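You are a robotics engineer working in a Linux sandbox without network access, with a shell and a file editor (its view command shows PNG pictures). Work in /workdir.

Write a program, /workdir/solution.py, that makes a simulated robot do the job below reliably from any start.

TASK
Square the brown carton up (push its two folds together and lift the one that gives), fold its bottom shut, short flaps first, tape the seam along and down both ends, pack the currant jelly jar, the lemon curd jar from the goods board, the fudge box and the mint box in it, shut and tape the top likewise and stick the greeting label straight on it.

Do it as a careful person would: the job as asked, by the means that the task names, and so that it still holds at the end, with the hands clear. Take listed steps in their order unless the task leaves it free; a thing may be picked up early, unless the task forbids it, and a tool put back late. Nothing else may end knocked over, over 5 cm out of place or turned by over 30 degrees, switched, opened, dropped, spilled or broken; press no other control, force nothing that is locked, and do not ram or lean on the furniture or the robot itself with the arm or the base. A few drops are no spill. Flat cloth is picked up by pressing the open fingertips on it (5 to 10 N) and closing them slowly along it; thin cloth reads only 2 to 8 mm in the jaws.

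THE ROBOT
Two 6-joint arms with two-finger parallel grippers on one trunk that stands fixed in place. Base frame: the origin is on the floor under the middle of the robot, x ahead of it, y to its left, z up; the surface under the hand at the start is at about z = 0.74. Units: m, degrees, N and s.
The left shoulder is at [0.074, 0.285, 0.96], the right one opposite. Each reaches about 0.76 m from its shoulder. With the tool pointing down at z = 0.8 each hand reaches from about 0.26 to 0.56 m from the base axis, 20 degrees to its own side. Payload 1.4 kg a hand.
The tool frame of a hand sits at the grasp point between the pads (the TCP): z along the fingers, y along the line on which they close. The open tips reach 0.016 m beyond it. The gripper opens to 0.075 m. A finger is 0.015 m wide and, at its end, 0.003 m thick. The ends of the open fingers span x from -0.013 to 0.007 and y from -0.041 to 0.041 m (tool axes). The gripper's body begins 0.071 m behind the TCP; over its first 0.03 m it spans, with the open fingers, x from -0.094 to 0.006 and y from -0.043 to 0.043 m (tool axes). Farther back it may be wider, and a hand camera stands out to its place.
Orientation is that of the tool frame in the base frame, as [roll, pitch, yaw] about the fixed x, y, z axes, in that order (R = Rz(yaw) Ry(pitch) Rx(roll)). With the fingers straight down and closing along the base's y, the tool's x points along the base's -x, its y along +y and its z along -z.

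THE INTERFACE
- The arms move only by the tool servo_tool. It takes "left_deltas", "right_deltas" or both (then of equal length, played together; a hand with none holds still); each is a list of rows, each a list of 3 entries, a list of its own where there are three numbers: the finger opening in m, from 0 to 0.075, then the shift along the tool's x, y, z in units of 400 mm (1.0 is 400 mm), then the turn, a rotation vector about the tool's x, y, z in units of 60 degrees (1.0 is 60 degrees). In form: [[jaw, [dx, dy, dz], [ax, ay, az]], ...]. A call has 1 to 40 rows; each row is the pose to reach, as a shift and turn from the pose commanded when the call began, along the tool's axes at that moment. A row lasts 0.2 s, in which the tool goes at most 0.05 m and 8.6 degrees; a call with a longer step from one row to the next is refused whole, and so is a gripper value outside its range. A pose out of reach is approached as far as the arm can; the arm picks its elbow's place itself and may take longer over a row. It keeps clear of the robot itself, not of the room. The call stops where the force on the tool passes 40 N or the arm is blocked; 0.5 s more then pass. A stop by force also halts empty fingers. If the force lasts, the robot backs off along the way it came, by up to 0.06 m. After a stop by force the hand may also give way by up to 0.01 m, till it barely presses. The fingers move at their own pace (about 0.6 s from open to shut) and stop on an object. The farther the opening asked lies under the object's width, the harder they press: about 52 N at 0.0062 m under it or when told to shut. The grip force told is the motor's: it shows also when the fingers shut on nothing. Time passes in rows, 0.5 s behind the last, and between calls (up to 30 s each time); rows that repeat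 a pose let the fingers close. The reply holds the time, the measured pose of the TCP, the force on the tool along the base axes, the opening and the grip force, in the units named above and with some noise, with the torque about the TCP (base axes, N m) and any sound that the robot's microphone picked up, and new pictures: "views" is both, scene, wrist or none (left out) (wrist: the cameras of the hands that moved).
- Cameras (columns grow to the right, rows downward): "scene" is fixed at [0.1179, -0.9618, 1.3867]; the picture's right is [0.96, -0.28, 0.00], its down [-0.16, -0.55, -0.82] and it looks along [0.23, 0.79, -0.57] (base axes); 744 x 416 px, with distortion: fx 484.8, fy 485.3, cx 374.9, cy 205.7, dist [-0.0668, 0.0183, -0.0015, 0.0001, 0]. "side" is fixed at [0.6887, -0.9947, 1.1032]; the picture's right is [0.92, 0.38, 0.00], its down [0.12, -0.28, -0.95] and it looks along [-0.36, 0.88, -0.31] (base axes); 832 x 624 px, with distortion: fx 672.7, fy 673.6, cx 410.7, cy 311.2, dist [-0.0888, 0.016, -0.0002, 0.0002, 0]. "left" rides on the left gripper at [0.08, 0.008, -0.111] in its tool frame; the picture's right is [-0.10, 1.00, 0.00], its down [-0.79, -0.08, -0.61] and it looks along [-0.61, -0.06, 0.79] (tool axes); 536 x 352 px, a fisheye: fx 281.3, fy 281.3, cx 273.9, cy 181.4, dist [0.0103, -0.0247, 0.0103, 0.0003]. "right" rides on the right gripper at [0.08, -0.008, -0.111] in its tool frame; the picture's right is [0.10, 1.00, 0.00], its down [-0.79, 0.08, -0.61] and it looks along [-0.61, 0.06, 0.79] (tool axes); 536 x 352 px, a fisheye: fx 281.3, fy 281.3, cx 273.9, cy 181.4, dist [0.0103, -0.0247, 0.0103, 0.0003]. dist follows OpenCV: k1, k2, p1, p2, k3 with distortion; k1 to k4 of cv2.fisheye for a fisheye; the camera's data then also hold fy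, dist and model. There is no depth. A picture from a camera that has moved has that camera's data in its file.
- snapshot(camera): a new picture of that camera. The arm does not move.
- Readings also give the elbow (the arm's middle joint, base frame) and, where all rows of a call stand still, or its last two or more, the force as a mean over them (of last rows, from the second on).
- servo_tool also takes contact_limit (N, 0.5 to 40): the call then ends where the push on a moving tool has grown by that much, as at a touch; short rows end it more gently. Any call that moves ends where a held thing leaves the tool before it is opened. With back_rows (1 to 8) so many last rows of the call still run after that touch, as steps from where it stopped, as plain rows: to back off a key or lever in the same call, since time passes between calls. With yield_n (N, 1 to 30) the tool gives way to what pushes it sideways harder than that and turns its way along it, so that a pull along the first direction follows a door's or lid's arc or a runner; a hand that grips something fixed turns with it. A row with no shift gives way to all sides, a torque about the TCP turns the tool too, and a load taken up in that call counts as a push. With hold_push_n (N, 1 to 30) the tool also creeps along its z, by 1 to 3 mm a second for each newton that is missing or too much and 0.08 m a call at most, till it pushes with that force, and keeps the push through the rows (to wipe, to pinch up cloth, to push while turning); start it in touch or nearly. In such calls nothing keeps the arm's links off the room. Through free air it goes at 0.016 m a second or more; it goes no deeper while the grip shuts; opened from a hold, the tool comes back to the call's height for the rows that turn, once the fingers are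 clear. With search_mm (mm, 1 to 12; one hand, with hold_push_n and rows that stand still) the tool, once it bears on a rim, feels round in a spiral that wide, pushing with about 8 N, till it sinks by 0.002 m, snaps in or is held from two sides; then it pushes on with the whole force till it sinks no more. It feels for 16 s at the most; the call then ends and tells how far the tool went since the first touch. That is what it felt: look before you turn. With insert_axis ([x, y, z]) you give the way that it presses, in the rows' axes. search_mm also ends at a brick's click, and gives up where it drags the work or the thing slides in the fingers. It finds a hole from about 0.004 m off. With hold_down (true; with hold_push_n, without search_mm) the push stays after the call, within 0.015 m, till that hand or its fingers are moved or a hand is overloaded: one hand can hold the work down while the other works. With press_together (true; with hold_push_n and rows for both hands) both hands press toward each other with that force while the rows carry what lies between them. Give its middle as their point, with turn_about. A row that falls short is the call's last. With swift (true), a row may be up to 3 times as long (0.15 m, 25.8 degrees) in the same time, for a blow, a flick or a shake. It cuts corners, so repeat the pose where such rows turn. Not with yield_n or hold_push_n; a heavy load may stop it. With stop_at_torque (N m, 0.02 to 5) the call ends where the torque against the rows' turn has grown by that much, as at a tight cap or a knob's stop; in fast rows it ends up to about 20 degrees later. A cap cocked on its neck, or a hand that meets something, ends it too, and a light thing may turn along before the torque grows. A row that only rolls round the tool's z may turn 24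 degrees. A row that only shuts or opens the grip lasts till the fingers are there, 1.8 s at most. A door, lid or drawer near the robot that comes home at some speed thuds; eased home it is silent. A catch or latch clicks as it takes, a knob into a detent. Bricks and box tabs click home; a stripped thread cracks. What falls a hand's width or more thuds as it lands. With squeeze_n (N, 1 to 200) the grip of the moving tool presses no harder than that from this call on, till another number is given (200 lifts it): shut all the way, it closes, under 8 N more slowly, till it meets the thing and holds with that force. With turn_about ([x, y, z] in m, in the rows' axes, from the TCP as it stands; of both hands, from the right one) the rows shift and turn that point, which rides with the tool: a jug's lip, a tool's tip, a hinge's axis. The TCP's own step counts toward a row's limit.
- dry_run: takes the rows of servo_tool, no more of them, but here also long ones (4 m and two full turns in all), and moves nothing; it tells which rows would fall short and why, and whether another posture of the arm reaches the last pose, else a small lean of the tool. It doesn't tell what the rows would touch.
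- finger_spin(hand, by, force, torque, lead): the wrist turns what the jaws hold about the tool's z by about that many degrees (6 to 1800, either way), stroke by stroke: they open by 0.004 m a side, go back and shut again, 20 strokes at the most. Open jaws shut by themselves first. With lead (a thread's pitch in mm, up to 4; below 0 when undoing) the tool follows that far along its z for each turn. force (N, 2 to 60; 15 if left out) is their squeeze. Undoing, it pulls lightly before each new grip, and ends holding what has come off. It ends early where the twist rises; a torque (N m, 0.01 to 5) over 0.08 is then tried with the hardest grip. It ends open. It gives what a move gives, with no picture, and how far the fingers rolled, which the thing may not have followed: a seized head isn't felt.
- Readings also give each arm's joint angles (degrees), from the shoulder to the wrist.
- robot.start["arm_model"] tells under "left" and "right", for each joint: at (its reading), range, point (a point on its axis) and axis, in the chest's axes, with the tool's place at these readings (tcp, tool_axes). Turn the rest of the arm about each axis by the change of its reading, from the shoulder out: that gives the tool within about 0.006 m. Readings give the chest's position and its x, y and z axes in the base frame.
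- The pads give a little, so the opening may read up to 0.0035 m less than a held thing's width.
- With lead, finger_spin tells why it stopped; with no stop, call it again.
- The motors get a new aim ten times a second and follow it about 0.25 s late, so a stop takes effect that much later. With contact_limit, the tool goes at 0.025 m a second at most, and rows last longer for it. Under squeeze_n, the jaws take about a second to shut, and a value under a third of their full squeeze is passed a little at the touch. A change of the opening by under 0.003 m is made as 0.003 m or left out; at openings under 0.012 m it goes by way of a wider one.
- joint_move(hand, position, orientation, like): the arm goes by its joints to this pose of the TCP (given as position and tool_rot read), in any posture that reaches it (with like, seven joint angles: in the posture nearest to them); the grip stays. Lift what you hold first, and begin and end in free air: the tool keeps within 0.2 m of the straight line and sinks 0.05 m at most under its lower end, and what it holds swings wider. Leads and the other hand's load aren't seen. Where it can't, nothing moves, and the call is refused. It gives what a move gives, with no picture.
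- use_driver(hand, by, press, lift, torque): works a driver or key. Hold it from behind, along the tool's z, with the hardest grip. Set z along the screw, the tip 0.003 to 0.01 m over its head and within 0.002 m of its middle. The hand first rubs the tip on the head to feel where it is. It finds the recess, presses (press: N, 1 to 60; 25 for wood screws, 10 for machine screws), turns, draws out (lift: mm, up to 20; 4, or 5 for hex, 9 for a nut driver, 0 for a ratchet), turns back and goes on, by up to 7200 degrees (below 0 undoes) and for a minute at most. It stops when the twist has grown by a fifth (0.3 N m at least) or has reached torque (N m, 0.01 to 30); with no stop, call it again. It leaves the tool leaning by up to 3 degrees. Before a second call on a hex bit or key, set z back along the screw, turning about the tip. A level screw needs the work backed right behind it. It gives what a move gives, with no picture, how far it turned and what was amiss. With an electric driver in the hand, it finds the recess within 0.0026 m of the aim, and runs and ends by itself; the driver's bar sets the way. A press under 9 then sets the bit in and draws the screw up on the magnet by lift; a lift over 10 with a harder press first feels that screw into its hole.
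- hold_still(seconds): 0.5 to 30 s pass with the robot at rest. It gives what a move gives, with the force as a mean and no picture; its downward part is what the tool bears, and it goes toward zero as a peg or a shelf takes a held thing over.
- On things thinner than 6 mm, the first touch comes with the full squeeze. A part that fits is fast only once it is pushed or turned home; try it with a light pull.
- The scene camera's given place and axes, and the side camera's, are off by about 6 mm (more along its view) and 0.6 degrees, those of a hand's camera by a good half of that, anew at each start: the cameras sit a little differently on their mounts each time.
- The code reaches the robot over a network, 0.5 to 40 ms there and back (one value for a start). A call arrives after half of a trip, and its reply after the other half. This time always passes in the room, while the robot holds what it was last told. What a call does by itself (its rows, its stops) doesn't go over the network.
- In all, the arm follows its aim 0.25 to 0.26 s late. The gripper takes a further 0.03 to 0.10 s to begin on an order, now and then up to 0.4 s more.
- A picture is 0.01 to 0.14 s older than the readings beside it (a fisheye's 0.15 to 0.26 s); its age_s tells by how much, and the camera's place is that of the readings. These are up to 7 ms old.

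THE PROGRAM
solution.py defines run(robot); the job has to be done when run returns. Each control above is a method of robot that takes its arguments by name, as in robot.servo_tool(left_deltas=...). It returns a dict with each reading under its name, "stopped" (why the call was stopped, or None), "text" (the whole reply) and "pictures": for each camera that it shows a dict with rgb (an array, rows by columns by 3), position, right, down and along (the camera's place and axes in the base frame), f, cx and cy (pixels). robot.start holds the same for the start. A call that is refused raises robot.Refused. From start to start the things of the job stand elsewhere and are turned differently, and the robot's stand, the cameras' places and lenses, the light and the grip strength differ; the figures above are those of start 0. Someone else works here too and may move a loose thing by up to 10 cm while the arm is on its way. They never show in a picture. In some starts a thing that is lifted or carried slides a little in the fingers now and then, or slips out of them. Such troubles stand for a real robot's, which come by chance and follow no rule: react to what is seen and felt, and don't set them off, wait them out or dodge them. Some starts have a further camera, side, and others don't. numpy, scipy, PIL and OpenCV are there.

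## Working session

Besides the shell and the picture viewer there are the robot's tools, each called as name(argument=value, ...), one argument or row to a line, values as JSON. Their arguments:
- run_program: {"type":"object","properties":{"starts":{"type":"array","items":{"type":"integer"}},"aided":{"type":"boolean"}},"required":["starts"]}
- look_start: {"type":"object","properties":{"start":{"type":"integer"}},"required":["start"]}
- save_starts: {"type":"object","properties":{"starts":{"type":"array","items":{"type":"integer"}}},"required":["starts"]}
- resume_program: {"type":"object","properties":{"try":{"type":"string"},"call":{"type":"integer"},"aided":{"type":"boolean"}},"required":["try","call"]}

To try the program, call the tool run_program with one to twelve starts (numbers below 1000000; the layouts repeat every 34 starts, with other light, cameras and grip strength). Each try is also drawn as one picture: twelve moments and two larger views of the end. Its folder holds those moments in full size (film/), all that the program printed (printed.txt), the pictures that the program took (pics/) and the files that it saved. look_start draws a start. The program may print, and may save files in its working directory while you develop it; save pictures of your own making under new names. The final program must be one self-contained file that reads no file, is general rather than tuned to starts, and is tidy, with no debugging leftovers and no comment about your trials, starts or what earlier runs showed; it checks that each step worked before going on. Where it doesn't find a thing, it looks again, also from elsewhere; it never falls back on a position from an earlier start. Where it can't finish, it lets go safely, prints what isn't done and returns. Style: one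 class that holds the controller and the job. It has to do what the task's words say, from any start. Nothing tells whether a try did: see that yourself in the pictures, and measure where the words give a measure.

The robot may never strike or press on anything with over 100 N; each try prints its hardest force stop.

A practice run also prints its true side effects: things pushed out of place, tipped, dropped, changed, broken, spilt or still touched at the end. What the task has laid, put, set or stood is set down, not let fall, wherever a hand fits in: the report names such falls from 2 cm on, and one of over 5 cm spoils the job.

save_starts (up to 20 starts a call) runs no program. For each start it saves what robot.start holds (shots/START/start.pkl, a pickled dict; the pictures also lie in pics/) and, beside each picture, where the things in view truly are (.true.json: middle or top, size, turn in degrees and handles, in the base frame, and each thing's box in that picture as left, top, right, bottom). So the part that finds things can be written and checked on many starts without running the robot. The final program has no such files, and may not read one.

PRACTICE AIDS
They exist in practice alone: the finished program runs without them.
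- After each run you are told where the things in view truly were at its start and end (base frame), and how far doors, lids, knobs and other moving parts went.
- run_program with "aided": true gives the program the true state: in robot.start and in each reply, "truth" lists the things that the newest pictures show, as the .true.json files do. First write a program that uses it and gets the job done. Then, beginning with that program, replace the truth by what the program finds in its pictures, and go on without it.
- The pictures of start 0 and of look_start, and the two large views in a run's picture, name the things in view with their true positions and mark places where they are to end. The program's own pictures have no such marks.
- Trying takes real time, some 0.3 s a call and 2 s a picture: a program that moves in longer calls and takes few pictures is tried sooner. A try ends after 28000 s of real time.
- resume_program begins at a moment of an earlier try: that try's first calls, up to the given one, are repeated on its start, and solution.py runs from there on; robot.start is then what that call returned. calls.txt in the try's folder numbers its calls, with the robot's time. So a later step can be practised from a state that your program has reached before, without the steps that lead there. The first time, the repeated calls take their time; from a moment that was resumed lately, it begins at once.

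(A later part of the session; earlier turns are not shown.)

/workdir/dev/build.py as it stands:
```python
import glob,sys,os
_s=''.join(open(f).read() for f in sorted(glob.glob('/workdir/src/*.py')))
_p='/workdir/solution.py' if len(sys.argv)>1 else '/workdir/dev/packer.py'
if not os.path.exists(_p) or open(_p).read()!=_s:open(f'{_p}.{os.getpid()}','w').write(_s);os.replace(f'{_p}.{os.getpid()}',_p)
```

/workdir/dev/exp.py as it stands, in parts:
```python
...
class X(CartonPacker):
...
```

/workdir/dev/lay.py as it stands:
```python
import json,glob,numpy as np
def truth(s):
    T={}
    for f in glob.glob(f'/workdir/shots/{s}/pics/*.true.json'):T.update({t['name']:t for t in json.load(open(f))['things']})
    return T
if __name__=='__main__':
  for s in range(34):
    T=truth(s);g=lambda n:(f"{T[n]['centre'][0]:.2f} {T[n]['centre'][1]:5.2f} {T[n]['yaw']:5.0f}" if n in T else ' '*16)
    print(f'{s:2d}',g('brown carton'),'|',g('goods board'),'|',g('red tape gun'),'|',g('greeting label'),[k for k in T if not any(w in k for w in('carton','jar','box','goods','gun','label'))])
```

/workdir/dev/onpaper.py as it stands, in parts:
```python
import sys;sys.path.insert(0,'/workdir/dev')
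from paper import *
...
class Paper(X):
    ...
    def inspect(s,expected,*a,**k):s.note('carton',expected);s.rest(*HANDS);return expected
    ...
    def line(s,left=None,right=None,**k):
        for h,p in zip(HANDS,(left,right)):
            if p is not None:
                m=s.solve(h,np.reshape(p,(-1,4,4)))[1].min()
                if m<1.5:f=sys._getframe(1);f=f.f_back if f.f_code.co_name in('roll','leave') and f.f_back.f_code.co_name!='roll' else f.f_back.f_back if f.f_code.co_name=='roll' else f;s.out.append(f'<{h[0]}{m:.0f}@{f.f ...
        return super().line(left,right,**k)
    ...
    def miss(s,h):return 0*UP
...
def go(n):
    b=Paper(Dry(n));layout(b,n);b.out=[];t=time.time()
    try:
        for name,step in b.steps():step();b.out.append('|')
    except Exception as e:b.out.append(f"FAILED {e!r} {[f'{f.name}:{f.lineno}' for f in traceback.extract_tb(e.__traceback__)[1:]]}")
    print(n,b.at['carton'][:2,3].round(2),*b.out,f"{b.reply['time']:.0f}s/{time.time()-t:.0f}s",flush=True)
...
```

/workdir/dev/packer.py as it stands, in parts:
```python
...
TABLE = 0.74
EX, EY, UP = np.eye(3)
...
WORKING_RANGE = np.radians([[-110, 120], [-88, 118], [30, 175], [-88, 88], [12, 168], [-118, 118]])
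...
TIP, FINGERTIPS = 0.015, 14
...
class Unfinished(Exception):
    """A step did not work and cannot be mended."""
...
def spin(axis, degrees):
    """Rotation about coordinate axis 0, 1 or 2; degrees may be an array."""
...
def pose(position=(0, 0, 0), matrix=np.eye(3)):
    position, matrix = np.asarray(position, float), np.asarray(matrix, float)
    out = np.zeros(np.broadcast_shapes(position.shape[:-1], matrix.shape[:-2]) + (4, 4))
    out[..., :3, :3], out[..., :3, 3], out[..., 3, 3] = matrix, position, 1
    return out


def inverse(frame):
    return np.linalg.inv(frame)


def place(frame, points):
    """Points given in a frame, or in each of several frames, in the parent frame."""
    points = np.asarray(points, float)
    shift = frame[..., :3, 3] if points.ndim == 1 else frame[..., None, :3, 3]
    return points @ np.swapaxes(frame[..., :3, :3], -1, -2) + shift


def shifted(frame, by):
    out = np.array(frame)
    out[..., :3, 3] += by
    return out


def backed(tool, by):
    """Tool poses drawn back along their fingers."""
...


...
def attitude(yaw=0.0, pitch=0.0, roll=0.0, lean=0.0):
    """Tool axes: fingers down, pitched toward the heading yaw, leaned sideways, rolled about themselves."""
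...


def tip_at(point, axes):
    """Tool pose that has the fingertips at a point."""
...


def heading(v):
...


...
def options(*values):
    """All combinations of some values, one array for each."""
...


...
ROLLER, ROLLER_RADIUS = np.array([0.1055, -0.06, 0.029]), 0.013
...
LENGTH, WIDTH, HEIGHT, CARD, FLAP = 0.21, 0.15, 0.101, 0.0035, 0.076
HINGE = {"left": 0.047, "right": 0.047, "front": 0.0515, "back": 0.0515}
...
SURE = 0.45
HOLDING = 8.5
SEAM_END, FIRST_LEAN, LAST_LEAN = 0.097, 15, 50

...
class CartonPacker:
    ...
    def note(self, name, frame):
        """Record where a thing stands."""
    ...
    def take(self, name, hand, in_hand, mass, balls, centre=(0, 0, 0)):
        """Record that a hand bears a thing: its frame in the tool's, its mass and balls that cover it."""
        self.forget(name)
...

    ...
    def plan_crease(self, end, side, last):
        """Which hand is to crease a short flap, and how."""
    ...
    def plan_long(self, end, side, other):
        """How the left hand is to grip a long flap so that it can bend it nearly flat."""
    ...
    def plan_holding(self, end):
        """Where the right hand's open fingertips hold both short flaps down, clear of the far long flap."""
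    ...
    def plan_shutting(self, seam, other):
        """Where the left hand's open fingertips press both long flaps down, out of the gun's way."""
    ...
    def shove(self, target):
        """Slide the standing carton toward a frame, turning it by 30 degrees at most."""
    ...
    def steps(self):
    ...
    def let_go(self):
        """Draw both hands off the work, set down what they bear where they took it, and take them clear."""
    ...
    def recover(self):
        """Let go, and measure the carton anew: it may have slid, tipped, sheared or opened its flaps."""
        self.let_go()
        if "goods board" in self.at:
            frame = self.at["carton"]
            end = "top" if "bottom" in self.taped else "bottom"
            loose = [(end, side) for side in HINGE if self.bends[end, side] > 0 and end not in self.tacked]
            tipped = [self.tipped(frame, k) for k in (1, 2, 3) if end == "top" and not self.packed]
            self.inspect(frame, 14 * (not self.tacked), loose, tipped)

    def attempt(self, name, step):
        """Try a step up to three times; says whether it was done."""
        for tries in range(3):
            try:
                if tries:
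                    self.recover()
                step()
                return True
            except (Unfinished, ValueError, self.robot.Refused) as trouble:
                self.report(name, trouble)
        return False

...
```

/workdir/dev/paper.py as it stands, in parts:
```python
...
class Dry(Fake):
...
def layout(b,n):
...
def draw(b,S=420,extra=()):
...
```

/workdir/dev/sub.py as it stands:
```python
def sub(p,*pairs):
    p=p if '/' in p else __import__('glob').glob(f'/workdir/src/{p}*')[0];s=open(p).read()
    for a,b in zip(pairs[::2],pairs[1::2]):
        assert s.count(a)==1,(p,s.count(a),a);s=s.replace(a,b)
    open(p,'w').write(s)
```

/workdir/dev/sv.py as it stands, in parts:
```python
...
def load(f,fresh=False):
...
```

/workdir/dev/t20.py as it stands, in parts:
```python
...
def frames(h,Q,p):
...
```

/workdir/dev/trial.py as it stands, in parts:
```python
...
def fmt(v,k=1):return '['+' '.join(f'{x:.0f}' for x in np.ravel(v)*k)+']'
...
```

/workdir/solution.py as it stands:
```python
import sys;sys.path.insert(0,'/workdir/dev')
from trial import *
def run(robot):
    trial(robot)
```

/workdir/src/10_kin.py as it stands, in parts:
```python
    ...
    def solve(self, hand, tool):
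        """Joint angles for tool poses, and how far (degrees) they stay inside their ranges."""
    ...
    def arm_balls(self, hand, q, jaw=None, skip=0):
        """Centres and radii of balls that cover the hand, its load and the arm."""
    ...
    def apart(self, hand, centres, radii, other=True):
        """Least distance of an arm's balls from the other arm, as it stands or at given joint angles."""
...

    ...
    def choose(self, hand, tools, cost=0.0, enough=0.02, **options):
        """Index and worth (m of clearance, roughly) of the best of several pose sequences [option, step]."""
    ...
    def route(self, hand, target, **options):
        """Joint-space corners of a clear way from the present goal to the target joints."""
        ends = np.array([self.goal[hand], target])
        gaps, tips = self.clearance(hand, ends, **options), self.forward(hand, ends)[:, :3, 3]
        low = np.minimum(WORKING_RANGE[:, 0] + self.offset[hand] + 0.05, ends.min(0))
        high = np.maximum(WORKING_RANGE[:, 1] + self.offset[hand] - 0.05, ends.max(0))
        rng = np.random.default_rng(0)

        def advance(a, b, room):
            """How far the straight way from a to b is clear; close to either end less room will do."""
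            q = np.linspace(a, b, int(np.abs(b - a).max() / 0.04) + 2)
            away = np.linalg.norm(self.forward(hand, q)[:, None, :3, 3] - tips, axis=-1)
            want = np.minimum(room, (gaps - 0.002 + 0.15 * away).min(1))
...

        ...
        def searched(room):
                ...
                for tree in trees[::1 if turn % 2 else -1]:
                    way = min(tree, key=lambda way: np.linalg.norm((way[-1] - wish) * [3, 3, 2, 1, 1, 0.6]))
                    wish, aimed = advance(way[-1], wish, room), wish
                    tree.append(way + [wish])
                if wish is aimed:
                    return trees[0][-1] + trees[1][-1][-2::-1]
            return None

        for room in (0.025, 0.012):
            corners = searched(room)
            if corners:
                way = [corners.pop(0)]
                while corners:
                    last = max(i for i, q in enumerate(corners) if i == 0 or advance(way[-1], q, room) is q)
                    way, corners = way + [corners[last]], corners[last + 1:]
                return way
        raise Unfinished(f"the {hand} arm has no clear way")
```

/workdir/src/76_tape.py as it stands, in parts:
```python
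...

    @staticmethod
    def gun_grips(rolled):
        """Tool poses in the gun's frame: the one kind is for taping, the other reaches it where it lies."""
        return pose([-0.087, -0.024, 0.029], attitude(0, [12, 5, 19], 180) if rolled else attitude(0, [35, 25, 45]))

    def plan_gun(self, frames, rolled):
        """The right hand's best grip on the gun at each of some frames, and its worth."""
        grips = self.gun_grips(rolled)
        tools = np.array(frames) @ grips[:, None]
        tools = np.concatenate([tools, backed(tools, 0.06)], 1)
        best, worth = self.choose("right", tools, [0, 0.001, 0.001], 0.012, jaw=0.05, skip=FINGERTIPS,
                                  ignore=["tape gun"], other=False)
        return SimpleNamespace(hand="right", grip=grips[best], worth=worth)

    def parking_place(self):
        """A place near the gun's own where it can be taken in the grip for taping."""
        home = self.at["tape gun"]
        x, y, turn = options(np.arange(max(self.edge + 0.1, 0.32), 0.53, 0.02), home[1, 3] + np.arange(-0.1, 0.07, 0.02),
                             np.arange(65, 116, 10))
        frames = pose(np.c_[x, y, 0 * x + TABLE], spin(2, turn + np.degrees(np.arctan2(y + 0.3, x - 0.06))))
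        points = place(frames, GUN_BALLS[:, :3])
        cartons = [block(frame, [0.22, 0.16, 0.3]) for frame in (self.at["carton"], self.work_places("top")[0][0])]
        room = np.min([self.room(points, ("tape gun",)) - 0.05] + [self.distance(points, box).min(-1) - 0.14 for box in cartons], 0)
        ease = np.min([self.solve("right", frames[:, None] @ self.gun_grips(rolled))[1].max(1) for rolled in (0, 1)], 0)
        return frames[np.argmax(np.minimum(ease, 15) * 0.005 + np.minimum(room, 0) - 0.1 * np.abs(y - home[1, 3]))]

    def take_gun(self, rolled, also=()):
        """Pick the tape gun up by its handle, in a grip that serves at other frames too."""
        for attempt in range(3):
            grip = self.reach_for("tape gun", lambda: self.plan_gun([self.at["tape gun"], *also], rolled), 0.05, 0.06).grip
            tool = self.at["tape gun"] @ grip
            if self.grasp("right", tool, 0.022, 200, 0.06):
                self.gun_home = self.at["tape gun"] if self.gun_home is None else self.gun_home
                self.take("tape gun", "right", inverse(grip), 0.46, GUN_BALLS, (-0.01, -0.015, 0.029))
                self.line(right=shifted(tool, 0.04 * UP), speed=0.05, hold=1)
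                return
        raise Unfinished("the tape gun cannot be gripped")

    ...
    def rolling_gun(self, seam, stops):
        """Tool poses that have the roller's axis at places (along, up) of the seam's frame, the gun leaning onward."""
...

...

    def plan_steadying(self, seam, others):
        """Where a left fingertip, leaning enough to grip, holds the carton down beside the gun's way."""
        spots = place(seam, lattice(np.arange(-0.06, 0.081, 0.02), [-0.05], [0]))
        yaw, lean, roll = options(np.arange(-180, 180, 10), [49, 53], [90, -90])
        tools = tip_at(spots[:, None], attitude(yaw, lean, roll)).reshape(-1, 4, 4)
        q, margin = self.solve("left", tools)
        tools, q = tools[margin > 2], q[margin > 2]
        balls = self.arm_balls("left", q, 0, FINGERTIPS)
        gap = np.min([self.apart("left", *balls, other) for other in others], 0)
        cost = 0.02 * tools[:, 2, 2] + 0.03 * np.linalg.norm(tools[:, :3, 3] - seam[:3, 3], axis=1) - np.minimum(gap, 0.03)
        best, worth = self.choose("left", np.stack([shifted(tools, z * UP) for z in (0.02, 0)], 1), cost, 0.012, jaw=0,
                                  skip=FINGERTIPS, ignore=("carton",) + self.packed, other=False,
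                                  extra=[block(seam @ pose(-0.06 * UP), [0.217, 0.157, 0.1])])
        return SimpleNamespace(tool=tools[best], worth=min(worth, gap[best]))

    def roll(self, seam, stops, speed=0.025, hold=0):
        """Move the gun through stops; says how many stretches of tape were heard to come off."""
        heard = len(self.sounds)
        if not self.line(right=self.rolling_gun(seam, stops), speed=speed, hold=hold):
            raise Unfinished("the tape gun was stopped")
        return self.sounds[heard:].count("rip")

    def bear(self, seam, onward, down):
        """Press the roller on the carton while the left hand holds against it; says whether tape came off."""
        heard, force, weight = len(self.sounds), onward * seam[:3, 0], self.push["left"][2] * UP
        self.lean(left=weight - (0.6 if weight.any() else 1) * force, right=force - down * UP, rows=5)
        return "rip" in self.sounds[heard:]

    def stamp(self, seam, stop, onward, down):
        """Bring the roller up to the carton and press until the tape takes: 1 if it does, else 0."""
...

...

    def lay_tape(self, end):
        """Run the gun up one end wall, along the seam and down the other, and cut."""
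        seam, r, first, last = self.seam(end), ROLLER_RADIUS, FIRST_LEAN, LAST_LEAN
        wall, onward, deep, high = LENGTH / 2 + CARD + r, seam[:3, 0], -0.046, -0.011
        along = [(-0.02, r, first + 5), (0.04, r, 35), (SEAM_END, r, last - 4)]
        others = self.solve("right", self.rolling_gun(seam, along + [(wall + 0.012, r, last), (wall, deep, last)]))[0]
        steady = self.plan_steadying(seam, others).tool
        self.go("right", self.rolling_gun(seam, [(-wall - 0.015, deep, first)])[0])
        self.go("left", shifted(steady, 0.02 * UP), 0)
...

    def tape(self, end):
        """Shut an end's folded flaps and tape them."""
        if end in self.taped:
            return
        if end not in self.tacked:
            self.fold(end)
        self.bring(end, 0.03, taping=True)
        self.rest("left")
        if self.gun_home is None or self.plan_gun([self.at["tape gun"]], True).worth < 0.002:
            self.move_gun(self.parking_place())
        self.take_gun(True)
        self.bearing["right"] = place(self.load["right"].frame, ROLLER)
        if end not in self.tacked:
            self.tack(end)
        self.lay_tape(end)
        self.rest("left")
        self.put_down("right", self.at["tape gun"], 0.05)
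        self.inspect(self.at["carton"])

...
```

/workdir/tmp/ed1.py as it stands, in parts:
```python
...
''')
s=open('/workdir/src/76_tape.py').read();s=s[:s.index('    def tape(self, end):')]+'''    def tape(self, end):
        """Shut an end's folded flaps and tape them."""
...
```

```bash
cd /workdir; cp -r src tmp/src_081; python3 - <<'E'
import re
p='src/76_tape.py';s=open(p).read()
a=s.index('    def plan_steadying');b=s.index('    def roll(')
s=s[:a]+'''    def plan_steadying(self, seam, stops):
        """Where a left fingertip, leaning enough to grip, holds the carton down: as near the seam as the gun allows."""
        along, across, yaw, roll = options(np.arange(0.03, 0.091, 0.015), np.arange(-0.056, 0, 0.012), np.arange(90, 161, 5), [90, -90])
        tools = seam @ tip_at(np.c_[along, across, 0 * along], attitude(yaw, 49, roll))
        balls = self.arm_balls("left", self.solve("left", tools)[0], 0, FINGERTIPS)
        gap = np.min([self.apart("left", *balls, other) for other in self.solve("right", self.rolling_gun(seam, stops))[0]], 0)
        aside = shifted(tools, np.outer(-0.07 - across, seam[:3, 1]) + 0.025 * UP)
        best, worth = self.choose("left", np.stack([aside, tools], 1), 0.04 * along - 0.3 * across - np.minimum(gap, 0.018), 0.012,
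                                  jaw=0, skip=FINGERTIPS, ignore=("carton",) + self.packed, other=False)
        return SimpleNamespace(tool=tools[best], aside=aside[best], worth=min(worth, gap[best]))

    def steady(self, plan):
        self.line(left=shifted(plan.tool, 0.012 * UP), speed=0.08)
        self.line(left=plan.tool, speed=0.025)
        self.lean(left=-STEADYING * UP)

    def unsteady(self, plan):
        self.lean(left=0 * UP)
        self.line(left=[shifted(plan.tool, 0.015 * UP), plan.aside])

'''+s[b:]
s=s.replace('''        heard, force, weight = len(self.sounds), onward * seam[:3, 0], self.push["left"][2] * UP
        self.lean(left=weight - (0.6 if weight.any() else 1) * force, right=force - down * UP, rows=5)
''','''        heard, force, weight = len(self.sounds), onward * seam[:3, 0], self.push["left"][2] * UP
        self.lean(left=weight - 0.85 * force * weight.any(), right=force - down * UP, rows=5)
''')
a=s.index('    def lay_tape');b=s.index('    def tape(')
s=s[:a]+'''    def tape_wall(self, seam, onward, lean, depths):
        """Press the roller on an end wall and roll it through depths: the seam's frame as felt, and the stretches laid."""
        wall = -onward * END_WALL
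        stretches = self.stamp(seam, (wall, depths[0], lean), onward, 0)
        seam = shifted(seam, np.clip(self.miss("right") @ seam[:3, 0] - 0.003 * onward, -0.006, 0.006) * seam[:3, 0])
        for depth in depths[1:]:
            stretches += self.roll(seam, [(wall, depth, lean)], 0.02, 1) if stretches < 3 else 0
        return seam, stretches

    def lay_tape(self, end):
        """Run the gun up one end wall, along the seam and down the other, and cut."""
        seam, r, wall, first, last, deep, high = self.seam(end), ROLLER_RADIUS, END_WALL, FIRST_LEAN, LAST_LEAN, -0.054, -0.012
        at_first = self.plan_steadying(seam, [(-wall, deep, first), (-wall, high, first)])
        at_last = self.plan_steadying(seam, [(wall + 0.012, high, last), (wall, deep, last), (wall, deep, 34)])
        self.go("right", self.rolling_gun(seam, [(-wall - 0.015, deep, first)])[0])
        self.go("left", at_first.aside, 0)
        self.steady(at_first)
        heard = len(self.sounds)
        seam, rising = self.tape_wall(seam, 1, first, (deep, high, high + 0.006))
        self.bear(seam, 0, 0)
        self.unsteady(at_first)
        self.line(left=at_last.aside)
        self.roll(seam, [(-wall - 0.006, high, first), (-wall - 0.002, r + 0.004, first), (-SEAM_END, r + 0.012, first)], 0.04)
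        self.stamp(seam, (-SEAM_END, r, first), 0, 1)
        self.bear(seam, 0.8, 7)
        self.roll(seam, [(-0.02, r, first + 5), (0.04, r, 35), (SEAM_END, r, last - 4)], hold=1)
        self.bear(seam, 0, 0)
        self.roll(seam, [(SEAM_END + 0.005, r + 0.005, last), (wall + 0.012, r, last), (wall + 0.012, high, last)], 0.04)
        self.steady(at_last)
        seam, sinking = self.tape_wall(seam, -1, last, (high, deep, deep - 0.006))
        laid = self.sounds[heard:]
        whole = min(rising, sinking) >= 3 and "snap" not in laid[laid.index("rip"):]
        heard = len(self.sounds)
        for lean in (40, 34, 28, 22):
            self.roll(seam, [(wall + 0.0003 * (42 - lean), deep, lean)], 0.02, 1)
            if "snap" in self.sounds[heard:]:
                break
        self.bear(seam, 0, 0)
        self.unsteady(at_last)
        self.roll(seam, [(wall + 0.025, deep, 35), (wall + 0.025, 0.04, 35)], 0.06)
        if not whole:
            raise Unfinished(f"the tape on the {end} is not whole")
        self.taped += (end,)

'''+s[b:]
a=s.index('    @staticmethod\n    def gun_grips');b=s.index('    def parking_place')
s=s[:a]+'''    @staticmethod
    def gun_grips(taping):
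        """Tool poses in the gun's frame, the best first: those for taping, or all that reach it where it lies."""
        pitch, roll = np.transpose([(12, 180), (5, 180), (19, 180)] if taping else
                                   [(35, 0), (25, 0), (45, 0), (12, 180), (15, 0), (25, 180), (0, 180), (5, 0), (-15, 180)])
        return pose([-0.087, -0.024, 0.029], attitude(0, pitch, roll))

    def plan_gun(self, frames, taping):
        """The right hand's best grip on the gun at each of some frames, and its worth."""
        grips = self.gun_grips(taping)
        tools = np.array(frames) @ grips[:, None]
        tools = np.concatenate([tools, backed(tools, 0.06)], 1)
        best, worth = self.choose("right", tools, 0.001 * np.arange(len(grips)), 0.012, jaw=0.05, skip=FINGERTIPS,
                                  ignore=["tape gun"], other=False)
        return SimpleNamespace(hand="right", grip=grips[best], worth=worth)

'''+s[b:]
s=s.replace('''        ease = np.min([self.solve("right", frames[:, None] @ self.gun_grips(rolled))[1].max(1) for rolled in (0, 1)], 0)
''','''        here, there = (self.solve("right", at @ self.gun_grips(False))[1] for at in (home, frames[:, None]))
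        ease = np.minimum(np.minimum(here, there).max(1), self.solve("right", frames[:, None] @ self.gun_grips(True))[1].max(1))
''').replace('def take_gun(self, rolled, also=())','def take_gun(self, taping, also=())').replace('*also], rolled)','*also], taping)')
open(p,'w').write(s)
import sys;sys.path.insert(0,'/workdir/dev')
from sub import sub
sub('00_','HOLDING = 8.5\nSEAM_END, FIRST_LEAN, LAST_LEAN = 0.097, 15, 50','HOLDING, STEADYING = 8.5, 12.0\nSEAM_END, END_WALL, FIRST_LEAN, LAST_LEAN = 0.097, LENGTH / 2 + CARD + ROLLER_RADIUS, 15, 50')
sub('90_','''        self.let_go()
        if "goods board" in self.at:
            frame = self.at["carton"]
            end = "top" if "bottom" in self.taped else "bottom"
            loose = [(end, side) for side in HINGE if self.bends[end, side] > 0 and end not in self.tacked]
            tipped = [self.tipped(frame, k) for k in (1, 2, 3) if end == "top" and not self.packed]
            self.inspect(frame, 14 * (not self.tacked), loose, tipped)
''','''        if "goods board" not in self.at:
            return self.let_go()
        frame, end = self.at["carton"], "top" if "bottom" in self.taped else "bottom"
        long, short = ([(end, side) for side in sides if self.bends[end, side] > 0 and end not in self.tacked]
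                       for sides in (("front", "back"), ("left", "right")))
        self.bends.update({key: min(self.bends[key], 48) for key in long})
        if all(load is None or load.name != "carton" for load in self.load.values()):
            self.note("carton", frame)
        self.let_go()
        tipped = [self.tipped(frame, k) for k in (1, 2, 3) if end == "top" and not self.packed]
        self.inspect(frame, 14 * (not self.tacked), long or short, tipped)
''','''        """Try a step up to three times; says whether it was done."""
        for tries in range(3):''','''        """Try a step a few times; says whether it was done."""
        for tries in range(5):''')
sub('10_','''        for room in (0.025, 0.012):
            corners = searched(room)
            if corners:
                way = [corners.pop(0)]
                while corners:
                    last = max(i for i, q in enumerate(corners) if i == 0 or advance(way[-1], q, room) is q)
                    way, corners = way + [corners[last]], corners[last + 1:]
                return way
''','''        def tightened(corners, room):
            corners = [q for a, b in zip(corners, corners[1:]) for q in np.linspace(a, b, 5)[:-1]] + corners[-1:]
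            way = [corners.pop(0)]
            while corners:
                last = next(i for i, q in reversed(list(enumerate(corners))) if i == 0 or advance(way[-1], q, room) is q)
                way, corners = way + [corners[last]], corners[last + 1:]
            return way[::-1]

        for room in (0.025, 0.012):
            corners = searched(room)
            if corners:
                for turn in range(4):
                    corners = tightened(corners, room)
                return corners
''','''        low = np.minimum(WORKING_RANGE[:, 0] + self.offset[hand] + 0.05, ends.min(0))''','''        low = np.minimum(WORKING_RANGE[:, 0] + self.offset[hand] + [0.05, 0.05, 0.35, 0.05, 0.05, 0.05], ends.min(0))''')
E
python3 dev/build.py; cat dev/paper.py | head -70; cat dev/onpaper.py
```

```text
"the job on paper: truth instead of pictures, an ideal robot without contacts"
import sys;sys.path.insert(0,'/workdir/dev')
from exp import *
from lay import truth
import time
TN={'tape gun':'red tape gun','label':'greeting label','carton':'brown carton'}
def true_frame(T,name):
    t=T[TN.get(name,name)];F=pose(t['centre'],spin(2,t['yaw']))
    F=F@{'tape gun':pose([.0333,.007,0]),'label':pose(matrix=spin(2,90)),'carton':pose([.075,0,0],spin(0,-90))}.get(name,np.eye(4))
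    F[2,3]=.748 if name in GOODS else .7461 if name=='carton' else .74;return F
class Dry(Fake):
    class Refused(Exception):pass
    def __init__(s,n):
        super().__init__(n);s.r=dict(s.start);s.r['stopped']=None;s.r['text']=''
    def servo_tool(s,**k):
        s.r=dict(s.r)
        for h in HANDS:
            rows=k.get(h+'_deltas')
            if not rows:continue
            T=pose(s.r[h+'_position'],Rotation.from_euler('xyz',s.r[h+'_tool_rot'],degrees=True).as_matrix())@pose(np.array(rows[-1][1])*.4,rotation(np.radians(rows[-1][2])*60))
            s.r[h+'_position']=T[:3,3];s.r[h+'_tool_rot']=Rotation.from_matrix(T[:3,:3]).as_euler('xyz',degrees=True);s.r[h+'_width']=rows[-1][0];n=len(rows)
        s.r['time']+=n*.2+.5;return s.r
    def snapshot(s,camera):return s.r
    def hold_still(s,seconds):s.r['time']+=seconds;return s.r
def layout(b,n):
    T={}
    for k in(n,n+34):
        if os.path.exists(f'/workdir/shots/{k}'):T.update(truth(k))
    import glob
    for f in glob.glob('/workdir/runs/06[78]_start*/survey.pkl'):
        if int(f.split('start')[1].split('/')[0])%34==n:
            c=f'/workdir/tmp/T{n}.pkl'
            if not os.path.exists(c):pickle.dump(pickle.load(open(f,'rb'))['T'],open(c,'wb'))
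            T.update(pickle.load(open(c,'rb')))
    if 'brown carton' not in T:
        t=T['brown carton inside'];T['brown carton']=dict(centre=np.array(t['top'])+.045*spin(2,t['yaw'])[:,1],yaw=t['yaw'])
    C=true_frame(T,'carton');co=place(C,np.c_[options([-.18,.18],[0],[-.128,.128]).T])
    if 'red tape gun' not in T:T['red tape gun']=dict(centre=[T['brown carton']['centre'][0]+.05,co[:,1].min()-.14,.77],yaw=0)
    if 'goods board' not in T:T['goods board']=dict(centre=np.mean([T[k]['centre'] for k in GOODS if k in T],0),yaw=T['mint box']['yaw'])
    for name in(*SHAPES,'carton'):b.note(name,true_frame(T,name))
    f=f'/workdir/tmp/room{n}.pkl'
    if os.path.exists(f):r=pickle.load(open(f,'rb'));b.edge,b.obstacles['leaflet']=r['edge'],r['leaflet']
    else:
        b.edge=max(.17,min(co[:,0].min()-.02,b.at['goods board'][0,3]-.13));foot=max(co[:,0].max()+.04,b.at['label'][0,3]+.05)
        b.obstacles['leaflet']=block(pose([foot,b.at['label'][1,3]-.32,.74],spin(1,30))@pose([.05,0,.14]),[.1,.47,.38])
    b.obstacles['table']=brick([b.edge+.5,0,.64],[1,2,.2]);b.right_end=min(b.at['tape gun'][1,3]-.1,-.6)

def draw(b,S=420,extra=()):
    "top view"
    im=np.full((int(.85*S),int(1.25*S),3),255,np.uint8);px=lambda p:np.int32(np.c_[(.45-p[:,1])*S,(.9-p[:,0])*S])
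    for k,o in sorted(b.obstacles.items(),key=lambda kv:kv[0]!='table'):
        c=place(o.frame,options([-1,1],[-1,1],[-1,1]).T*o.half)
        if k=='leaflet':
            c=place(o.frame,options(np.linspace(-1,1,30),np.linspace(-1,1,30),np.linspace(-1,1,30)).T*o.half);c=c[(c[:,2]>.74)&(c[:,2]<.76)]
        if o.rounding:cv2.circle(im,tuple(px(o.frame[None,:3,3])[0].tolist()),int(o.rounding*S),(0,0,200),1)
        else:cv2.polylines(im,[cv2.convexHull(px(c))],True,(0,100,180) if 'carton' in k else (0,0,0),1)
    for p,col in extra:
        for u in px(np.reshape(p,(-1,3))):cv2.circle(im,tuple(u.tolist()),2,col,-1)
    return im
import sys;sys.path.insert(0,'/workdir/dev')
from paper import *
import traceback
class Paper(X):
    def __getattribute__(s,k):
        v=object.__getattribute__(s,k)
        if k.startswith('plan_') :
            def f(*a,**kw):
                p=v(*a,**kw)
                if sys._getframe(1).f_code.co_name not in('squaring_place','plan_packing','shove','<listcomp>') and not s.quiet:k=='plan_pinch' or s.out.append(f"{k[5:9]}{getattr(p,'hand',' ')[0].strip().upper()}{p.worth*1e3:.0f}")
                return p
            return f
        return v
    quiet=False
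    def look_around(s):pass
    def inspect(s,expected,*a,**k):s.note('carton',expected);s.rest(*HANDS);return expected
    def size_up(s,views,frame,*a,**k):return frame,1
    def locate(s,name,*a):return s.at[name]
    def snap(s,n):return None
    def lookout(s,*a,**k):return None
    def route(s,*a,**k):
        t=time.process_time()
        try:return super().route(*a,**k)
        finally:
            t=time.process_time()-t;f=sys._getframe(2)
            if t>3:s.out.append(f'(route {t:.0f}s {f.f_code.co_name}:{f.f_lineno})');pickle.dump(({x:y for x,y in s.__dict__.items() if x!='robot'},a,k),open(f'/workdir/tmp/route{f.f_lineno}.pkl','wb'))
    def confirm(s,views,name,frame,*a):return frame
    def grip(s,hand,jaw,*a,**k):
        super().grip(hand,jaw,*a,**k);f=sys._getframe(1).f_code.co_name;return sys._getframe(1).f_locals['width'] if f=='grasp' else .003
    def roll(s,*a,**k):super().roll(*a,**k);return 3
    def line(s,left=None,right=None,**k):
        for h,p in zip(HANDS,(left,right)):
            if p is not None:
                m=s.solve(h,np.reshape(p,(-1,4,4)))[1].min()
                if m<1.5:f=sys._getframe(1);f=f.f_back if f.f_code.co_name in('roll','leave') and f.f_back.f_code.co_name!='roll' else f.f_back.f_back if f.f_code.co_name=='roll' else f;s.out.append(f'<{h[0]}{m:.0f}@{f.f_lineno}>')
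        return super().line(left,right,**k)
    def stamp(s,*a):super().stamp(*a);return True
    def miss(s,h):return 0*UP
    def pinch(s,p):s.out.append(f'P{p.worth*1e3:.0f}@{heading(p.alongs[0]):.0f}>{heading(p.alongs[-1]):.0f}');super().pinch(p)
    fake=.003
    def drag(s,t):s.out.append('drag');super().drag(t)
def go(n):
    b=Paper(Dry(n));layout(b,n);b.out=[];t=time.time()
    try:
        for name,step in b.steps():step();b.out.append('|')
    except Exception as e:b.out.append(f"FAILED {e!r} {[f'{f.name}:{f.lineno}' for f in traceback.extract_tb(e.__traceback__)[1:]]}")
    print(n,b.at['carton'][:2,3].round(2),*b.out,f"{b.reply['time']:.0f}s/{time.time()-t:.0f}s",flush=True)
import faulthandler
for n in map(int,sys.argv[1:]):faulthandler.dump_traceback_later(240,exit=True);go(n)
```

```bash
cd /workdir/dev; sed -i "s/def stamp(s,\*a):super().stamp(\*a);return True/def stamp(s,*a):super().stamp(*a);s.sounds.append('rip');return True/" onpaper.py; cat > t_bottom.py <<'E'
import sys;sys.path.insert(0,'/workdir/dev')
from paper import *
b=X(Dry(3));b.shear=0
room=dict(b.obstacles);r=ROLLER_RADIUS;first,last=FIRST_LEAN,LAST_LEAN;wall=END_WALL;end='bottom'
print('crease l r, hold, long f n, shut, gunm, steady(y,x,gap), shove')
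for x,y in eval(sys.argv[1]):
    for yaw in (126,131,136,141,146):
        w=[];b.obstacles=dict(room);b.packed=();b.bends={k:0. for k in b.bends};b.goal['left']=np.radians(REST['left']);b.goal['right']=np.radians(REST['right']);b.load['right']=None
        F=pose([x,y,TABLE+.127],spin(2,yaw)@spin(0,180));b.note('carton',F)
        for side in('left','right'):w.append(b.plan_crease(end,side,122).worth*1e3);b.bends[end,side]=78;b.note('carton',F)
        h=b.plan_holding(end);w.append(h.worth*1e3);b.goal['right']=b.solve('right',h.tool)[0]
        for side in('front','back'):
            w.append(b.plan_long(end,side,True).worth*1e3);b.bends.update({(end,side):44,(end,'left'):84,(end,'right'):84});b.note('carton',F);b.goal['right']=np.radians(REST['right'])
        b.bends.update({(end,k):90 for k in HINGE});b.note('carton',F)
        sh=[];b.pinch=lambda p:sh.append(p);b.inspect=lambda g:None;b.shove(pose([.45,-.195,.8],spin(2,112)))
        g=b.gun_grips(True)[0];b.take('tape gun','right',inverse(g),.46,GUN_BALLS);b.jaw['right']=.022;seam=b.seam(end);deep=-.054
        w.append(b.plan_shutting(seam,b.solve("right",b.rolling_gun(seam,[(0.,r,first)]))[0][0]).worth*1e3)
        w.append(b.solve('right',b.rolling_gun(seam,[(-0.02,r,first+5),(0.04,r,35),(SEAM_END,r,last-4),(-wall-.015,deep,first),(-SEAM_END,r,first),(wall,deep,last),(wall,deep,22),(wall+.025,.04,35)]))[1].min())
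        st=b.plan_steadying(seam,[(wall+.012,-.012,last),(wall,deep,last),(wall,deep,34)]);p=place(inverse(seam)@st.tool,TIP*UP)
        s1=b.plan_steadying(seam,[(-wall,deep,first),(-wall,-.012,first)]);p1=place(inverse(seam)@s1.tool,TIP*UP)
        oth=b.solve('right',b.rolling_gun(seam,[(0.04,r,35),(SEAM_END,r,last-4),(wall+.012,r,last),(wall+.012,-.012,last)]))[0];ga=min(b.apart('left',*b.arm_balls('left',b.solve('left',st.aside)[0],0,14),o) for o in oth)
        print(x,y,yaw,' '.join(f'{max(v,-99):3.0f}' for v in w),f'| {p[1]*1e3:.0f} {p[0]*1e3:.0f} g{st.worth*1e3:.0f} aside {ga*1e3:.0f} | {p1[1]*1e3:.0f} {p1[0]*1e3:.0f} g{s1.worth*1e3:.0f} | {sh[0].worth*1e3:.0f} {heading(sh[0].alongs[0]):.0f}>{heading(sh[0].alongs[-1]):.0f}',flush=True)
E
export OMP_NUM_THREADS=1; python3 t_bottom.py "[(.44,-.14),(.44,-.19),(.48,-.16)]" > ../tmp/a.txt & python3 t_bottom.py "[(.42,-.16),(.39,-.23),(.46,-.11)]" > ../tmp/b.txt; wait; cat ../tmp/a.txt ../tmp/b.txt
```

```text
crease l r, hold, long f n, shut, gunm, steady(y,x,gap), shove
0.44 -0.14 126  10  10   8  12  12  11  29 | -44 90 g-2 aside -7 | -8 30 g12 | -0 126>112
0.44 -0.14 131  10   9   8  12  12  11  33 | -56 90 g12 aside 15 | -8 30 g12 | 1 131>112
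0.44 -0.14 136  10   9   8  12  12  11  30 | -32 90 g12 aside 35 | -8 30 g12 | 7 136>119
0.44 -0.14 141   8   8   8  12  12  11  24 | -20 60 g12 aside 58 | -8 30 g12 | 7 51>31
0.44 -0.14 146   8  -0   8  12  12  11  18 | -20 60 g12 aside 61 | -8 30 g12 | -0 56>26
0.44 -0.19 126  10   9   8  12  12  11  31 | -56 90 g10 aside 19 | -8 30 g12 | 10 126>112
0.44 -0.19 131  10   9   8  12  12  11  26 | -56 75 g12 aside 32 | -8 30 g12 | 0 131>112
0.44 -0.19 136   8   5   8  12  12  11  20 | -32 90 g12 aside 56 | -8 30 g12 | 1 46>29
0.44 -0.19 141   8  -0   8  12  12  11  16 | -32 60 g12 aside 55 | -8 30 g12 | 2 51>31
0.44 -0.19 146   8  -5   8  12  12  11  12 | -20 60 g12 aside 60 | -8 30 g12 | 6 56>35
0.48 -0.16 126   9   9   8  12  12  11  37 | -8 45 g-19 aside -33 | -8 30 g12 | 10 126>112
0.48 -0.16 131   8   9   8  12  12  11  34 | -56 90 g10 aside 21 | -8 30 g12 | 4 131>112
0.48 -0.16 136   8   6   8  12  12  11  28 | -56 75 g12 aside 32 | -8 30 g12 | 4 46>29
0.48 -0.16 141   8  -0   8  12  12  11  22 | -32 90 g12 aside 56 | -8 30 g12 | 3 51>31
0.48 -0.16 146   1  -4   8  12  12  11  17 | -32 60 g12 aside 55 | -8 30 g12 | 3 56>35
crease l r, hold, long f n, shut, gunm, steady(y,x,gap), shove
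0.42 -0.16 126  10  10   8  12  12  11  26 | -56 90 g10 aside 9 | -8 30 g12 | 4 126>112
0.42 -0.16 131  10   9   8  12  12  11  30 | -44 90 g12 aside 26 | -8 30 g12 | 3 131>112
0.42 -0.16 136  10   9   8  12  12  11  25 | -32 60 g12 aside 46 | -8 30 g12 | 8 136>119
0.42 -0.16 141  10   6   8  12  12  11  20 | -20 45 g12 aside 60 | -8 30 g12 | 4 51>31
0.42 -0.16 146   8  -0   8  12  12  11  15 | -20 45 g12 aside 61 | -8 30 g12 | 9 56>35
0.39 -0.23 126  10   9   8  12  12  11  22 | -44 90 g10 aside 42 | -8 30 g12 | 6 126>112
0.39 -0.23 131  10   9   8  12  12  11  18 | -32 90 g12 aside 56 | -8 30 g12 | -1 131>118
0.39 -0.23 136  10  -0   8  12  12  11  14 | -32 60 g12 aside 55 | -8 30 g12 | 3 46>36
0.39 -0.23 141  10  -2   8  12  12  11  11 | -20 60 g12 aside 60 | -8 30 g12 | 2 51>39
0.39 -0.23 146   8  -8   8  12  12  11   9 | -20 45 g12 aside 61 | -8 30 g12 | 3 56>44
0.46 -0.11 126  10  10   8  12  12  11  31 | -8 45 g-19 aside -33 | -8 30 g12 | 2 126>116
0.46 -0.11 131  10  10   8  12  12  11  35 | -56 90 g6 aside -0 | -8 30 g12 | 3 131>118
0.46 -0.11 136   8   9   8  12  12  11  37 | -44 90 g12 aside 17 | -8 30 g12 | 1 136>119
0.46 -0.11 141   8   9   8  12  12  11  30 | -32 60 g12 aside 38 | -8 30 g12 | 9 51>39
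0.46 -0.11 146   8  -0   8  12  12  11  24 | -20 45 g12 aside 60 | -8 30 g12 | 8 56>44
```

```bash
cd /workdir; python3 - <<'E'
import sys;sys.path.insert(0,'/workdir/dev')
from sub import sub
sub('00_','''# Where, with either end up, and at what heading of the seam both arms reach the carton best and keep apart.
WORK_PLACE, WORK_HEADING = {"bottom": (0.44, -0.14), "top": (0.45, -0.195)}, 130''','''# Where, with either end up, and at what angle of the seam to the right arm both arms reach the carton and keep apart.
WORK_PLACE, WORK_ANGLE = {"bottom": (0.43, -0.145), "top": (0.45, -0.195)}, 116''')
sub('72_','''        spots = pose(np.insert(xy, 2, TABLE + 0.02, 1), spin(2, WORK_HEADING))
''','''        yaws = heading((xy - self.base["right"][:2]).T) + WORK_ANGLE
        spots = pose(np.insert(xy, 2, TABLE + 0.02, 1), spin(2, yaws))
''','yaw = WORK_HEADING + 300','yaw = yaws[best] + 300')
E
grep -n WORK_HEADING src/*.py; python3 dev/build.py; cd dev; export OMP_NUM_THREADS=1; python3 onpaper.py 0 2 3 4 9 > ../tmp/a.txt 2>&1 & python3 onpaper.py 16 18 21 27 30 > ../tmp/b.txt 2>&1; wait; cat ../tmp/a.txt ../tmp/b.txt
```

```text
0 [ 0.39 -0.21] | drag squa6 | carrR10 | creaR10 creaR6 hold8 long12 long12 | gunR12 gunR12 shut11 stea12 stea12 | P5@127>112 P10@112>112 P10@112>112 P-7@112>109 | packR8 slot4 | packR8 slot4 | packR0 slot5 | packR3 slot4 | creaR12 creaR0 hold8 long4 long12 | P8@109>130 gunR12 gunR12 shut11 stea12 stea12 | labeL6 | gunR12 | | 982s/78s
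2 [ 0.45 -0.19] | squa8 (route 4s rest:651) | carrR10 | creaR9 creaR6 hold8 long12 long12 | gunR12 gunR12 shut11 stea12 stea12 | P3@132>118 P10@118>118 P10@118>118 P8@118>131 | packL8 packR8 slot4 | packL8 packR8 slot4 | packL8 packR8 slot5 | packL8 packR8 slot4 | creaR12 creaR0 hold8 long5 long12 | gunR12 gunR12 shut11 stea12 stea12 | labeL6 | gunR12 | | 1021s/79s
3 [ 0.43 -0.18] | squa8 (route 3s rest:651) | carrR10 | creaR9 creaR6 hold8 long12 long12 | gunR12 gunR12 shut11 stea12 stea12 FAILED Unfinished("a place is out of the left arm's reach") ['<lambda>:2204', 'tape:1926', 'lay_tape:1889', 'line:36', 'line:584'] 294s/25s
4 [ 0.43 -0.21] | drag squa8 | carrR10 | creaR9 creaR6 hold8 long12 long12 | gunR12 gunR12 shut11 stea12 stea12 | P5@137>120 P10@120>120 P10@120>120 P9@120>123 (route 3s rest:651) | packR8 slot4 (route 3s lower_in:2076) | packR8 slot4 | packL8 packR8 slot5 | packL8 packR8 slot4 | creaR12 creaR0 hold8 long5 long12 | P10@123>129 gunR12 gunR12 shut11 stea12 stea12 | labeL6 | gunR12 | | 1032s/76s
9 [ 0.43 -0.21] | drag squa7 (route 3s rest:651) | carrR10 | creaR9 creaR6 hold8 long12 long12 | gunR12 gunR12 shut11 stea12 stea-19 | P4@123>112 P10@112>112 P10@112>112 P10@112>117 | packR8 slot4 | packR8 slot4 | packR5 slot5 | P6@117>123 packR8 slot4 | creaR12 creaR0 hold8 long5 long12 | P10@123>129 gunR12 gunR12 shut11 stea12 stea12 | labeL6 | gunR12 | | 1008s/75s
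16 [ 0.4  -0.24] | drag squa8 | carrR10 | creaR9 creaR6 hold8 long12 long12 | gunR12 gunR12 shut11 stea12 stea12 | P-2@140>120 P10@120>120 P10@120>120 P7@120>110 | packL8 packR8 slot4 (route 4s lower_in:2076) | packL8 packR8 slot4 | packL8 packR8 slot5 | packL8 packR8 slot4 | creaR12 creaR0 hold8 long7 long12 | P8@110>125 gunR12 gunR12 shut11 stea12 stea10 | labeL6 | gunR12 | | 1064s/86s
18 [ 0.44 -0.18] | drag drag squa6 | carrR10 | creaR9 creaR6 hold8 long12 long12 | gunR12 gunR12 shut11 stea12 stea12 | P4@139>120 P10@120>120 P10@120>120 P7@120>130 | packR8 slot4 (route 3s lower_in:2076) | packL8 packR8 slot4 | packL8 packR8 slot5 | packL8 packR8 slot4 | creaR12 creaR0 hold8 long-2 long12 | gunR12 gunR12 shut11 stea12 stea12 | labeL6 | gunR12 | | 1044s/92s
21 [ 0.41 -0.23] | drag squa8 | carrR10 | creaR9 creaR6 hold8 long12 long12 | gunR12 gunR12 shut11 stea12 stea12 | P6@142>130 P10@130>130 P5@130>117 P10@117>117 P10@117>115 | packL8 packR8 slot4 | packL8 packR8 slot4 | packL8 packR8 slot5 | packR-1 slot4 | creaR12 creaR0 hold8 long6 long12 | P10@115>127 gunR12 gunR12 shut11 stea12 stea12 | labeL6 | gunR12 | | 1072s/87s
27 [ 0.45 -0.19] | squa8 (route 3s rest:651) | carrR10 | creaR9 creaR6 hold8 long12 long12 | gunR12 gunR12 shut11 stea12 stea12 | P3@132>118 P10@118>118 P10@118>118 P8@118>131 | packR8 slot4 | packL8 packR8 slot4 | packL8 packR8 slot5 | packL8 packR8 slot4 | creaR12 creaR0 hold8 long5 long12 | gunR12 gunR12 shut11 stea12 stea12 | labeL6 | gunR12 | | 1009s/74s
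30 [ 0.46 -0.19] | squa8 | carrR10 | creaR9 creaR6 hold8 long12 long12 | gunR12 gunR12 shut11 stea12 stea12 (route 3s put_down:1776) | P3@139>120 P10@120>120 P10@120>120 P3@120>124 P4@124>129 | packL8 packR8 slot4 | packL8 packR8 slot4 | packL8 packR8 slot5 | packL8 packR8 slot2 | creaR12 creaR0 hold8 long9 long12 | gunR12 gunR12 shut11 stea12 stea12 | labeL6 | gunR12 | | 1035s/73s
```

```bash
cd /workdir; python3 - <<'E'
import sys;sys.path.insert(0,'/workdir/dev')
from sub import sub
sub('76_','self.line(left=at_last.aside)','self.go("left", at_last.aside)')
E
python3 dev/build.py; cd dev; cat > t_one.py <<'E'
import sys;n=int(sys.argv.pop())
from onpaper import *
class P(Paper):
    def plan_steadying(s,seam,stops):
        p=super().plan_steadying(seam,stops)
        if p.worth<.005:
            print(fmt(seam[:3,3],1e3),heading(seam[:3,0]),heading(seam[:3,3]-s.base['right']),place(inverse(seam)@p.tool,TIP*UP).round(3))
            cv2.imwrite('/workdir/tmp/m1.png',draw(s,700));s.obstacles.pop('leaflet');q=super().plan_steadying(seam,stops);print('no leaflet',q.worth);sys.exit()
        return p
from trial import fmt
b=P(Dry(n));layout(b,n);b.out=[]
for name,step in b.steps():step()
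E
OMP_NUM_THREADS=1 python3 t_one.py 9
```

```text
[430 -255 920] 122.93434890126959 6.934348901269574 [ 0.045 -0.008  0.   ]
no leaflet -0.019380525825567395
```

View /workdir/tmp/m1.png

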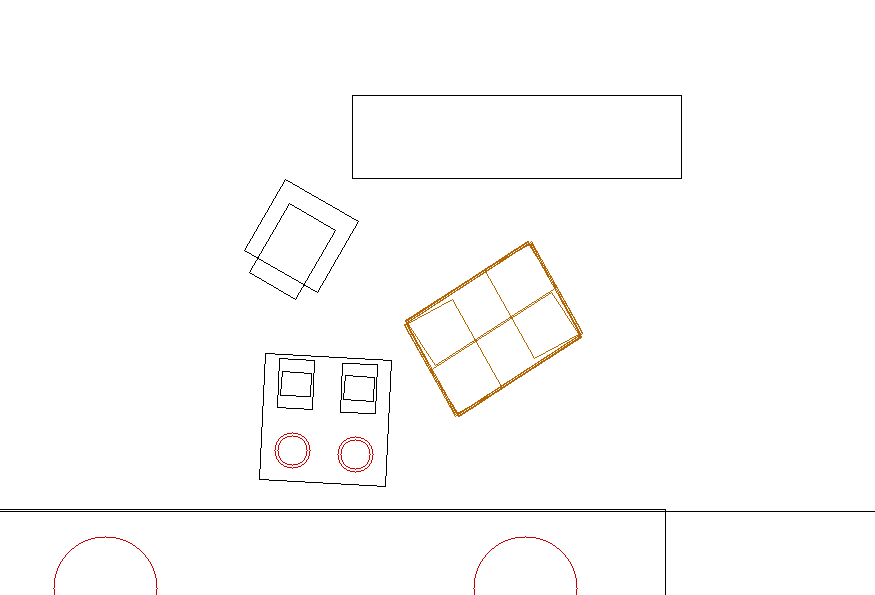

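```bash
cd /workdir; python3 - <<'E'
import sys;sys.path.insert(0,'/workdir/dev')
from sub import sub
sub('76_','np.outer(-0.07 - across, seam[:3, 1]) + 0.025 * UP)','np.outer(-0.058 - across, seam[:3, 1]) + 0.02 * UP)',
'''        best, worth = self.choose("left", np.stack([aside, tools], 1), 0.04 * along - 0.3 * across - np.minimum(gap, 0.018), 0.012,
                                  jaw=0, skip=FINGERTIPS, ignore=("carton",) + self.packed, other=False)''',
'''        cost = 0.04 * along - 0.3 * across - np.minimum(gap, 0.018) - 2 * np.minimum(gap, 0.006)
        best, worth = self.choose("left", np.stack([aside, tools], 1), cost, 0.012, jaw=0, skip=FINGERTIPS,
                                  ignore=("carton",) + self.packed, other=False)''')
E
python3 dev/build.py; cd dev; sed -i 's/for yaw in (126,131,136,141,146):/for yaw in np.round(heading([x-.06,y+.3])+np.array([112,116,120,124])):/' t_bottom.py
export OMP_NUM_THREADS=1; python3 t_bottom.py "[(.43,-.255),(.40,-.255),(.37,-.255),(.40,-.29)]" > ../tmp/a.txt & python3 t_bottom.py "[(.43,-.21),(.40,-.21),(.43,-.145),(.43,-.11)]" > ../tmp/b.txt; wait; cat ../tmp/a.txt ../tmp/b.txt
```

```text
crease l r, hold, long f n, shut, gunm, steady(y,x,gap), shove
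0.43 -0.255 119.0  10   9   8  12  12  11  27 | -8 45 g-19 aside -42 | -8 45 g12 | 4 119>116
0.43 -0.255 123.0  10   9   8  12  12  11  23 | -56 90 g-1 aside 2 | -8 30 g12 | 3 123>119
0.43 -0.255 127.0  10   6   8  12  12  11  19 | -56 90 g10 aside 12 | -8 30 g12 | 8 37>31
0.43 -0.255 131.0   9  -0   8  12  12  11  15 | -56 90 g12 aside 23 | -8 30 g12 | 7 41>33
0.4 -0.255 120.0  10   9   8  12  12  11  23 | -56 90 g-1 aside 2 | -8 30 g12 | 2 120>114
0.4 -0.255 124.0  10   9   8  12  12  11  21 | -56 90 g10 aside 12 | -8 30 g12 | 5 124>119
0.4 -0.255 128.0  10   7   8  12  12  11  17 | -56 90 g12 aside 23 | -8 30 g12 | 3 38>32
0.4 -0.255 132.0  10  -0   8  12  12  11  14 | -44 75 g12 aside 32 | -8 30 g12 | 2 42>34
0.37 -0.255 120.0  10   9   8  12  12  11  16 | -56 90 g8 aside 23 | -8 30 g12 | 3 120>112
0.37 -0.255 124.0  10   9   8  12  12  11  17 | -44 90 g11 aside 34 | -8 30 g12 | -2 124>112
0.37 -0.255 128.0  10   8   8  12  12  11  18 | -32 90 g12 aside 44 | -8 30 g12 | -2 128>117
0.37 -0.255 132.0  10   1   8  12  12  11  15 | -32 90 g12 aside 48 | -8 30 g12 | -2 132>124
0.4 -0.29 114.0  10   9   8  12  12  11  22 | -8 75 g-21 aside -46 | -8 75 g12 | 5 114>113
0.4 -0.29 118.0  10   9   8  12  12  11  21 | -56 90 g-12 aside -9 | -8 45 g12 | 1 118>116
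0.4 -0.29 122.0  10   7   8  12  12  11  17 | -56 90 g-1 aside 2 | -8 30 g12 | -2 32>28
0.4 -0.29 126.0  10  -0   8  12  12  11  14 | -56 90 g10 aside 12 | -8 30 g12 | 0 36>30
crease l r, hold, long f n, shut, gunm, steady(y,x,gap), shove
0.43 -0.21 126.0  10   9   8  12  12  11  28 | -56 90 g9 aside 23 | -8 30 g12 | 5 126>112
0.43 -0.21 130.0  10   9   8  12  12  11  23 | -44 90 g12 aside 34 | -8 30 g12 | -0 130>117
0.43 -0.21 134.0  10   5   8  12  12  11  19 | -32 90 g12 aside 44 | -8 30 g12 | 10 44>35
0.43 -0.21 138.0   8  -0   8  12  12  11  15 | -32 90 g12 aside 44 | -8 30 g12 | 10 48>38
0.4 -0.21 127.0  10   9   8  12  12  11  24 | -44 90 g12 aside 31 | -8 30 g12 | 10 127>112
0.4 -0.21 131.0  10   9   8  12  12  11  21 | -32 90 g12 aside 44 | -8 30 g12 | 4 131>112
0.4 -0.21 135.0  10   7   8  12  12  11  18 | -32 60 g12 aside 43 | -8 30 g12 | 3 135>126
0.4 -0.21 139.0  10  -0   8  12  12  11  14 | -20 60 g12 aside 48 | -8 30 g12 | 7 49>38
0.43 -0.145 135.0  10   9   8  12  12  11  30 | -32 90 g12 aside 29 | -8 30 g12 | 6 135>119
0.43 -0.145 139.0  10   9   8  12  12  11  25 | -20 60 g12 aside 47 | -8 30 g12 | 2 139>120
0.43 -0.145 143.0   8   4   8  12  12  11  20 | -20 60 g12 aside 49 | -8 30 g12 | 7 53>32
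0.43 -0.145 147.0   8  -0   8  12  12  11  16 | -20 45 g12 aside 49 | -8 30 g12 | 8 57>36
0.43 -0.11 139.0  10   9   8  12  12  11  32 | -20 60 g12 aside 32 | -8 30 g12 | 4 49>30
0.43 -0.11 143.0   8   9   8  12  12  11  27 | -20 45 g12 aside 49 | -8 30 g12 | 2 53>32
0.43 -0.11 147.0   8   3   8  12  12  11  22 | -8 45 g12 aside 50 | -8 30 g12 | 0 57>36
0.43 -0.11 151.0   8  -0   8  12  12  11  18 | -8 30 g12 aside 50 | -8 30 g12 | -1 61>40
```

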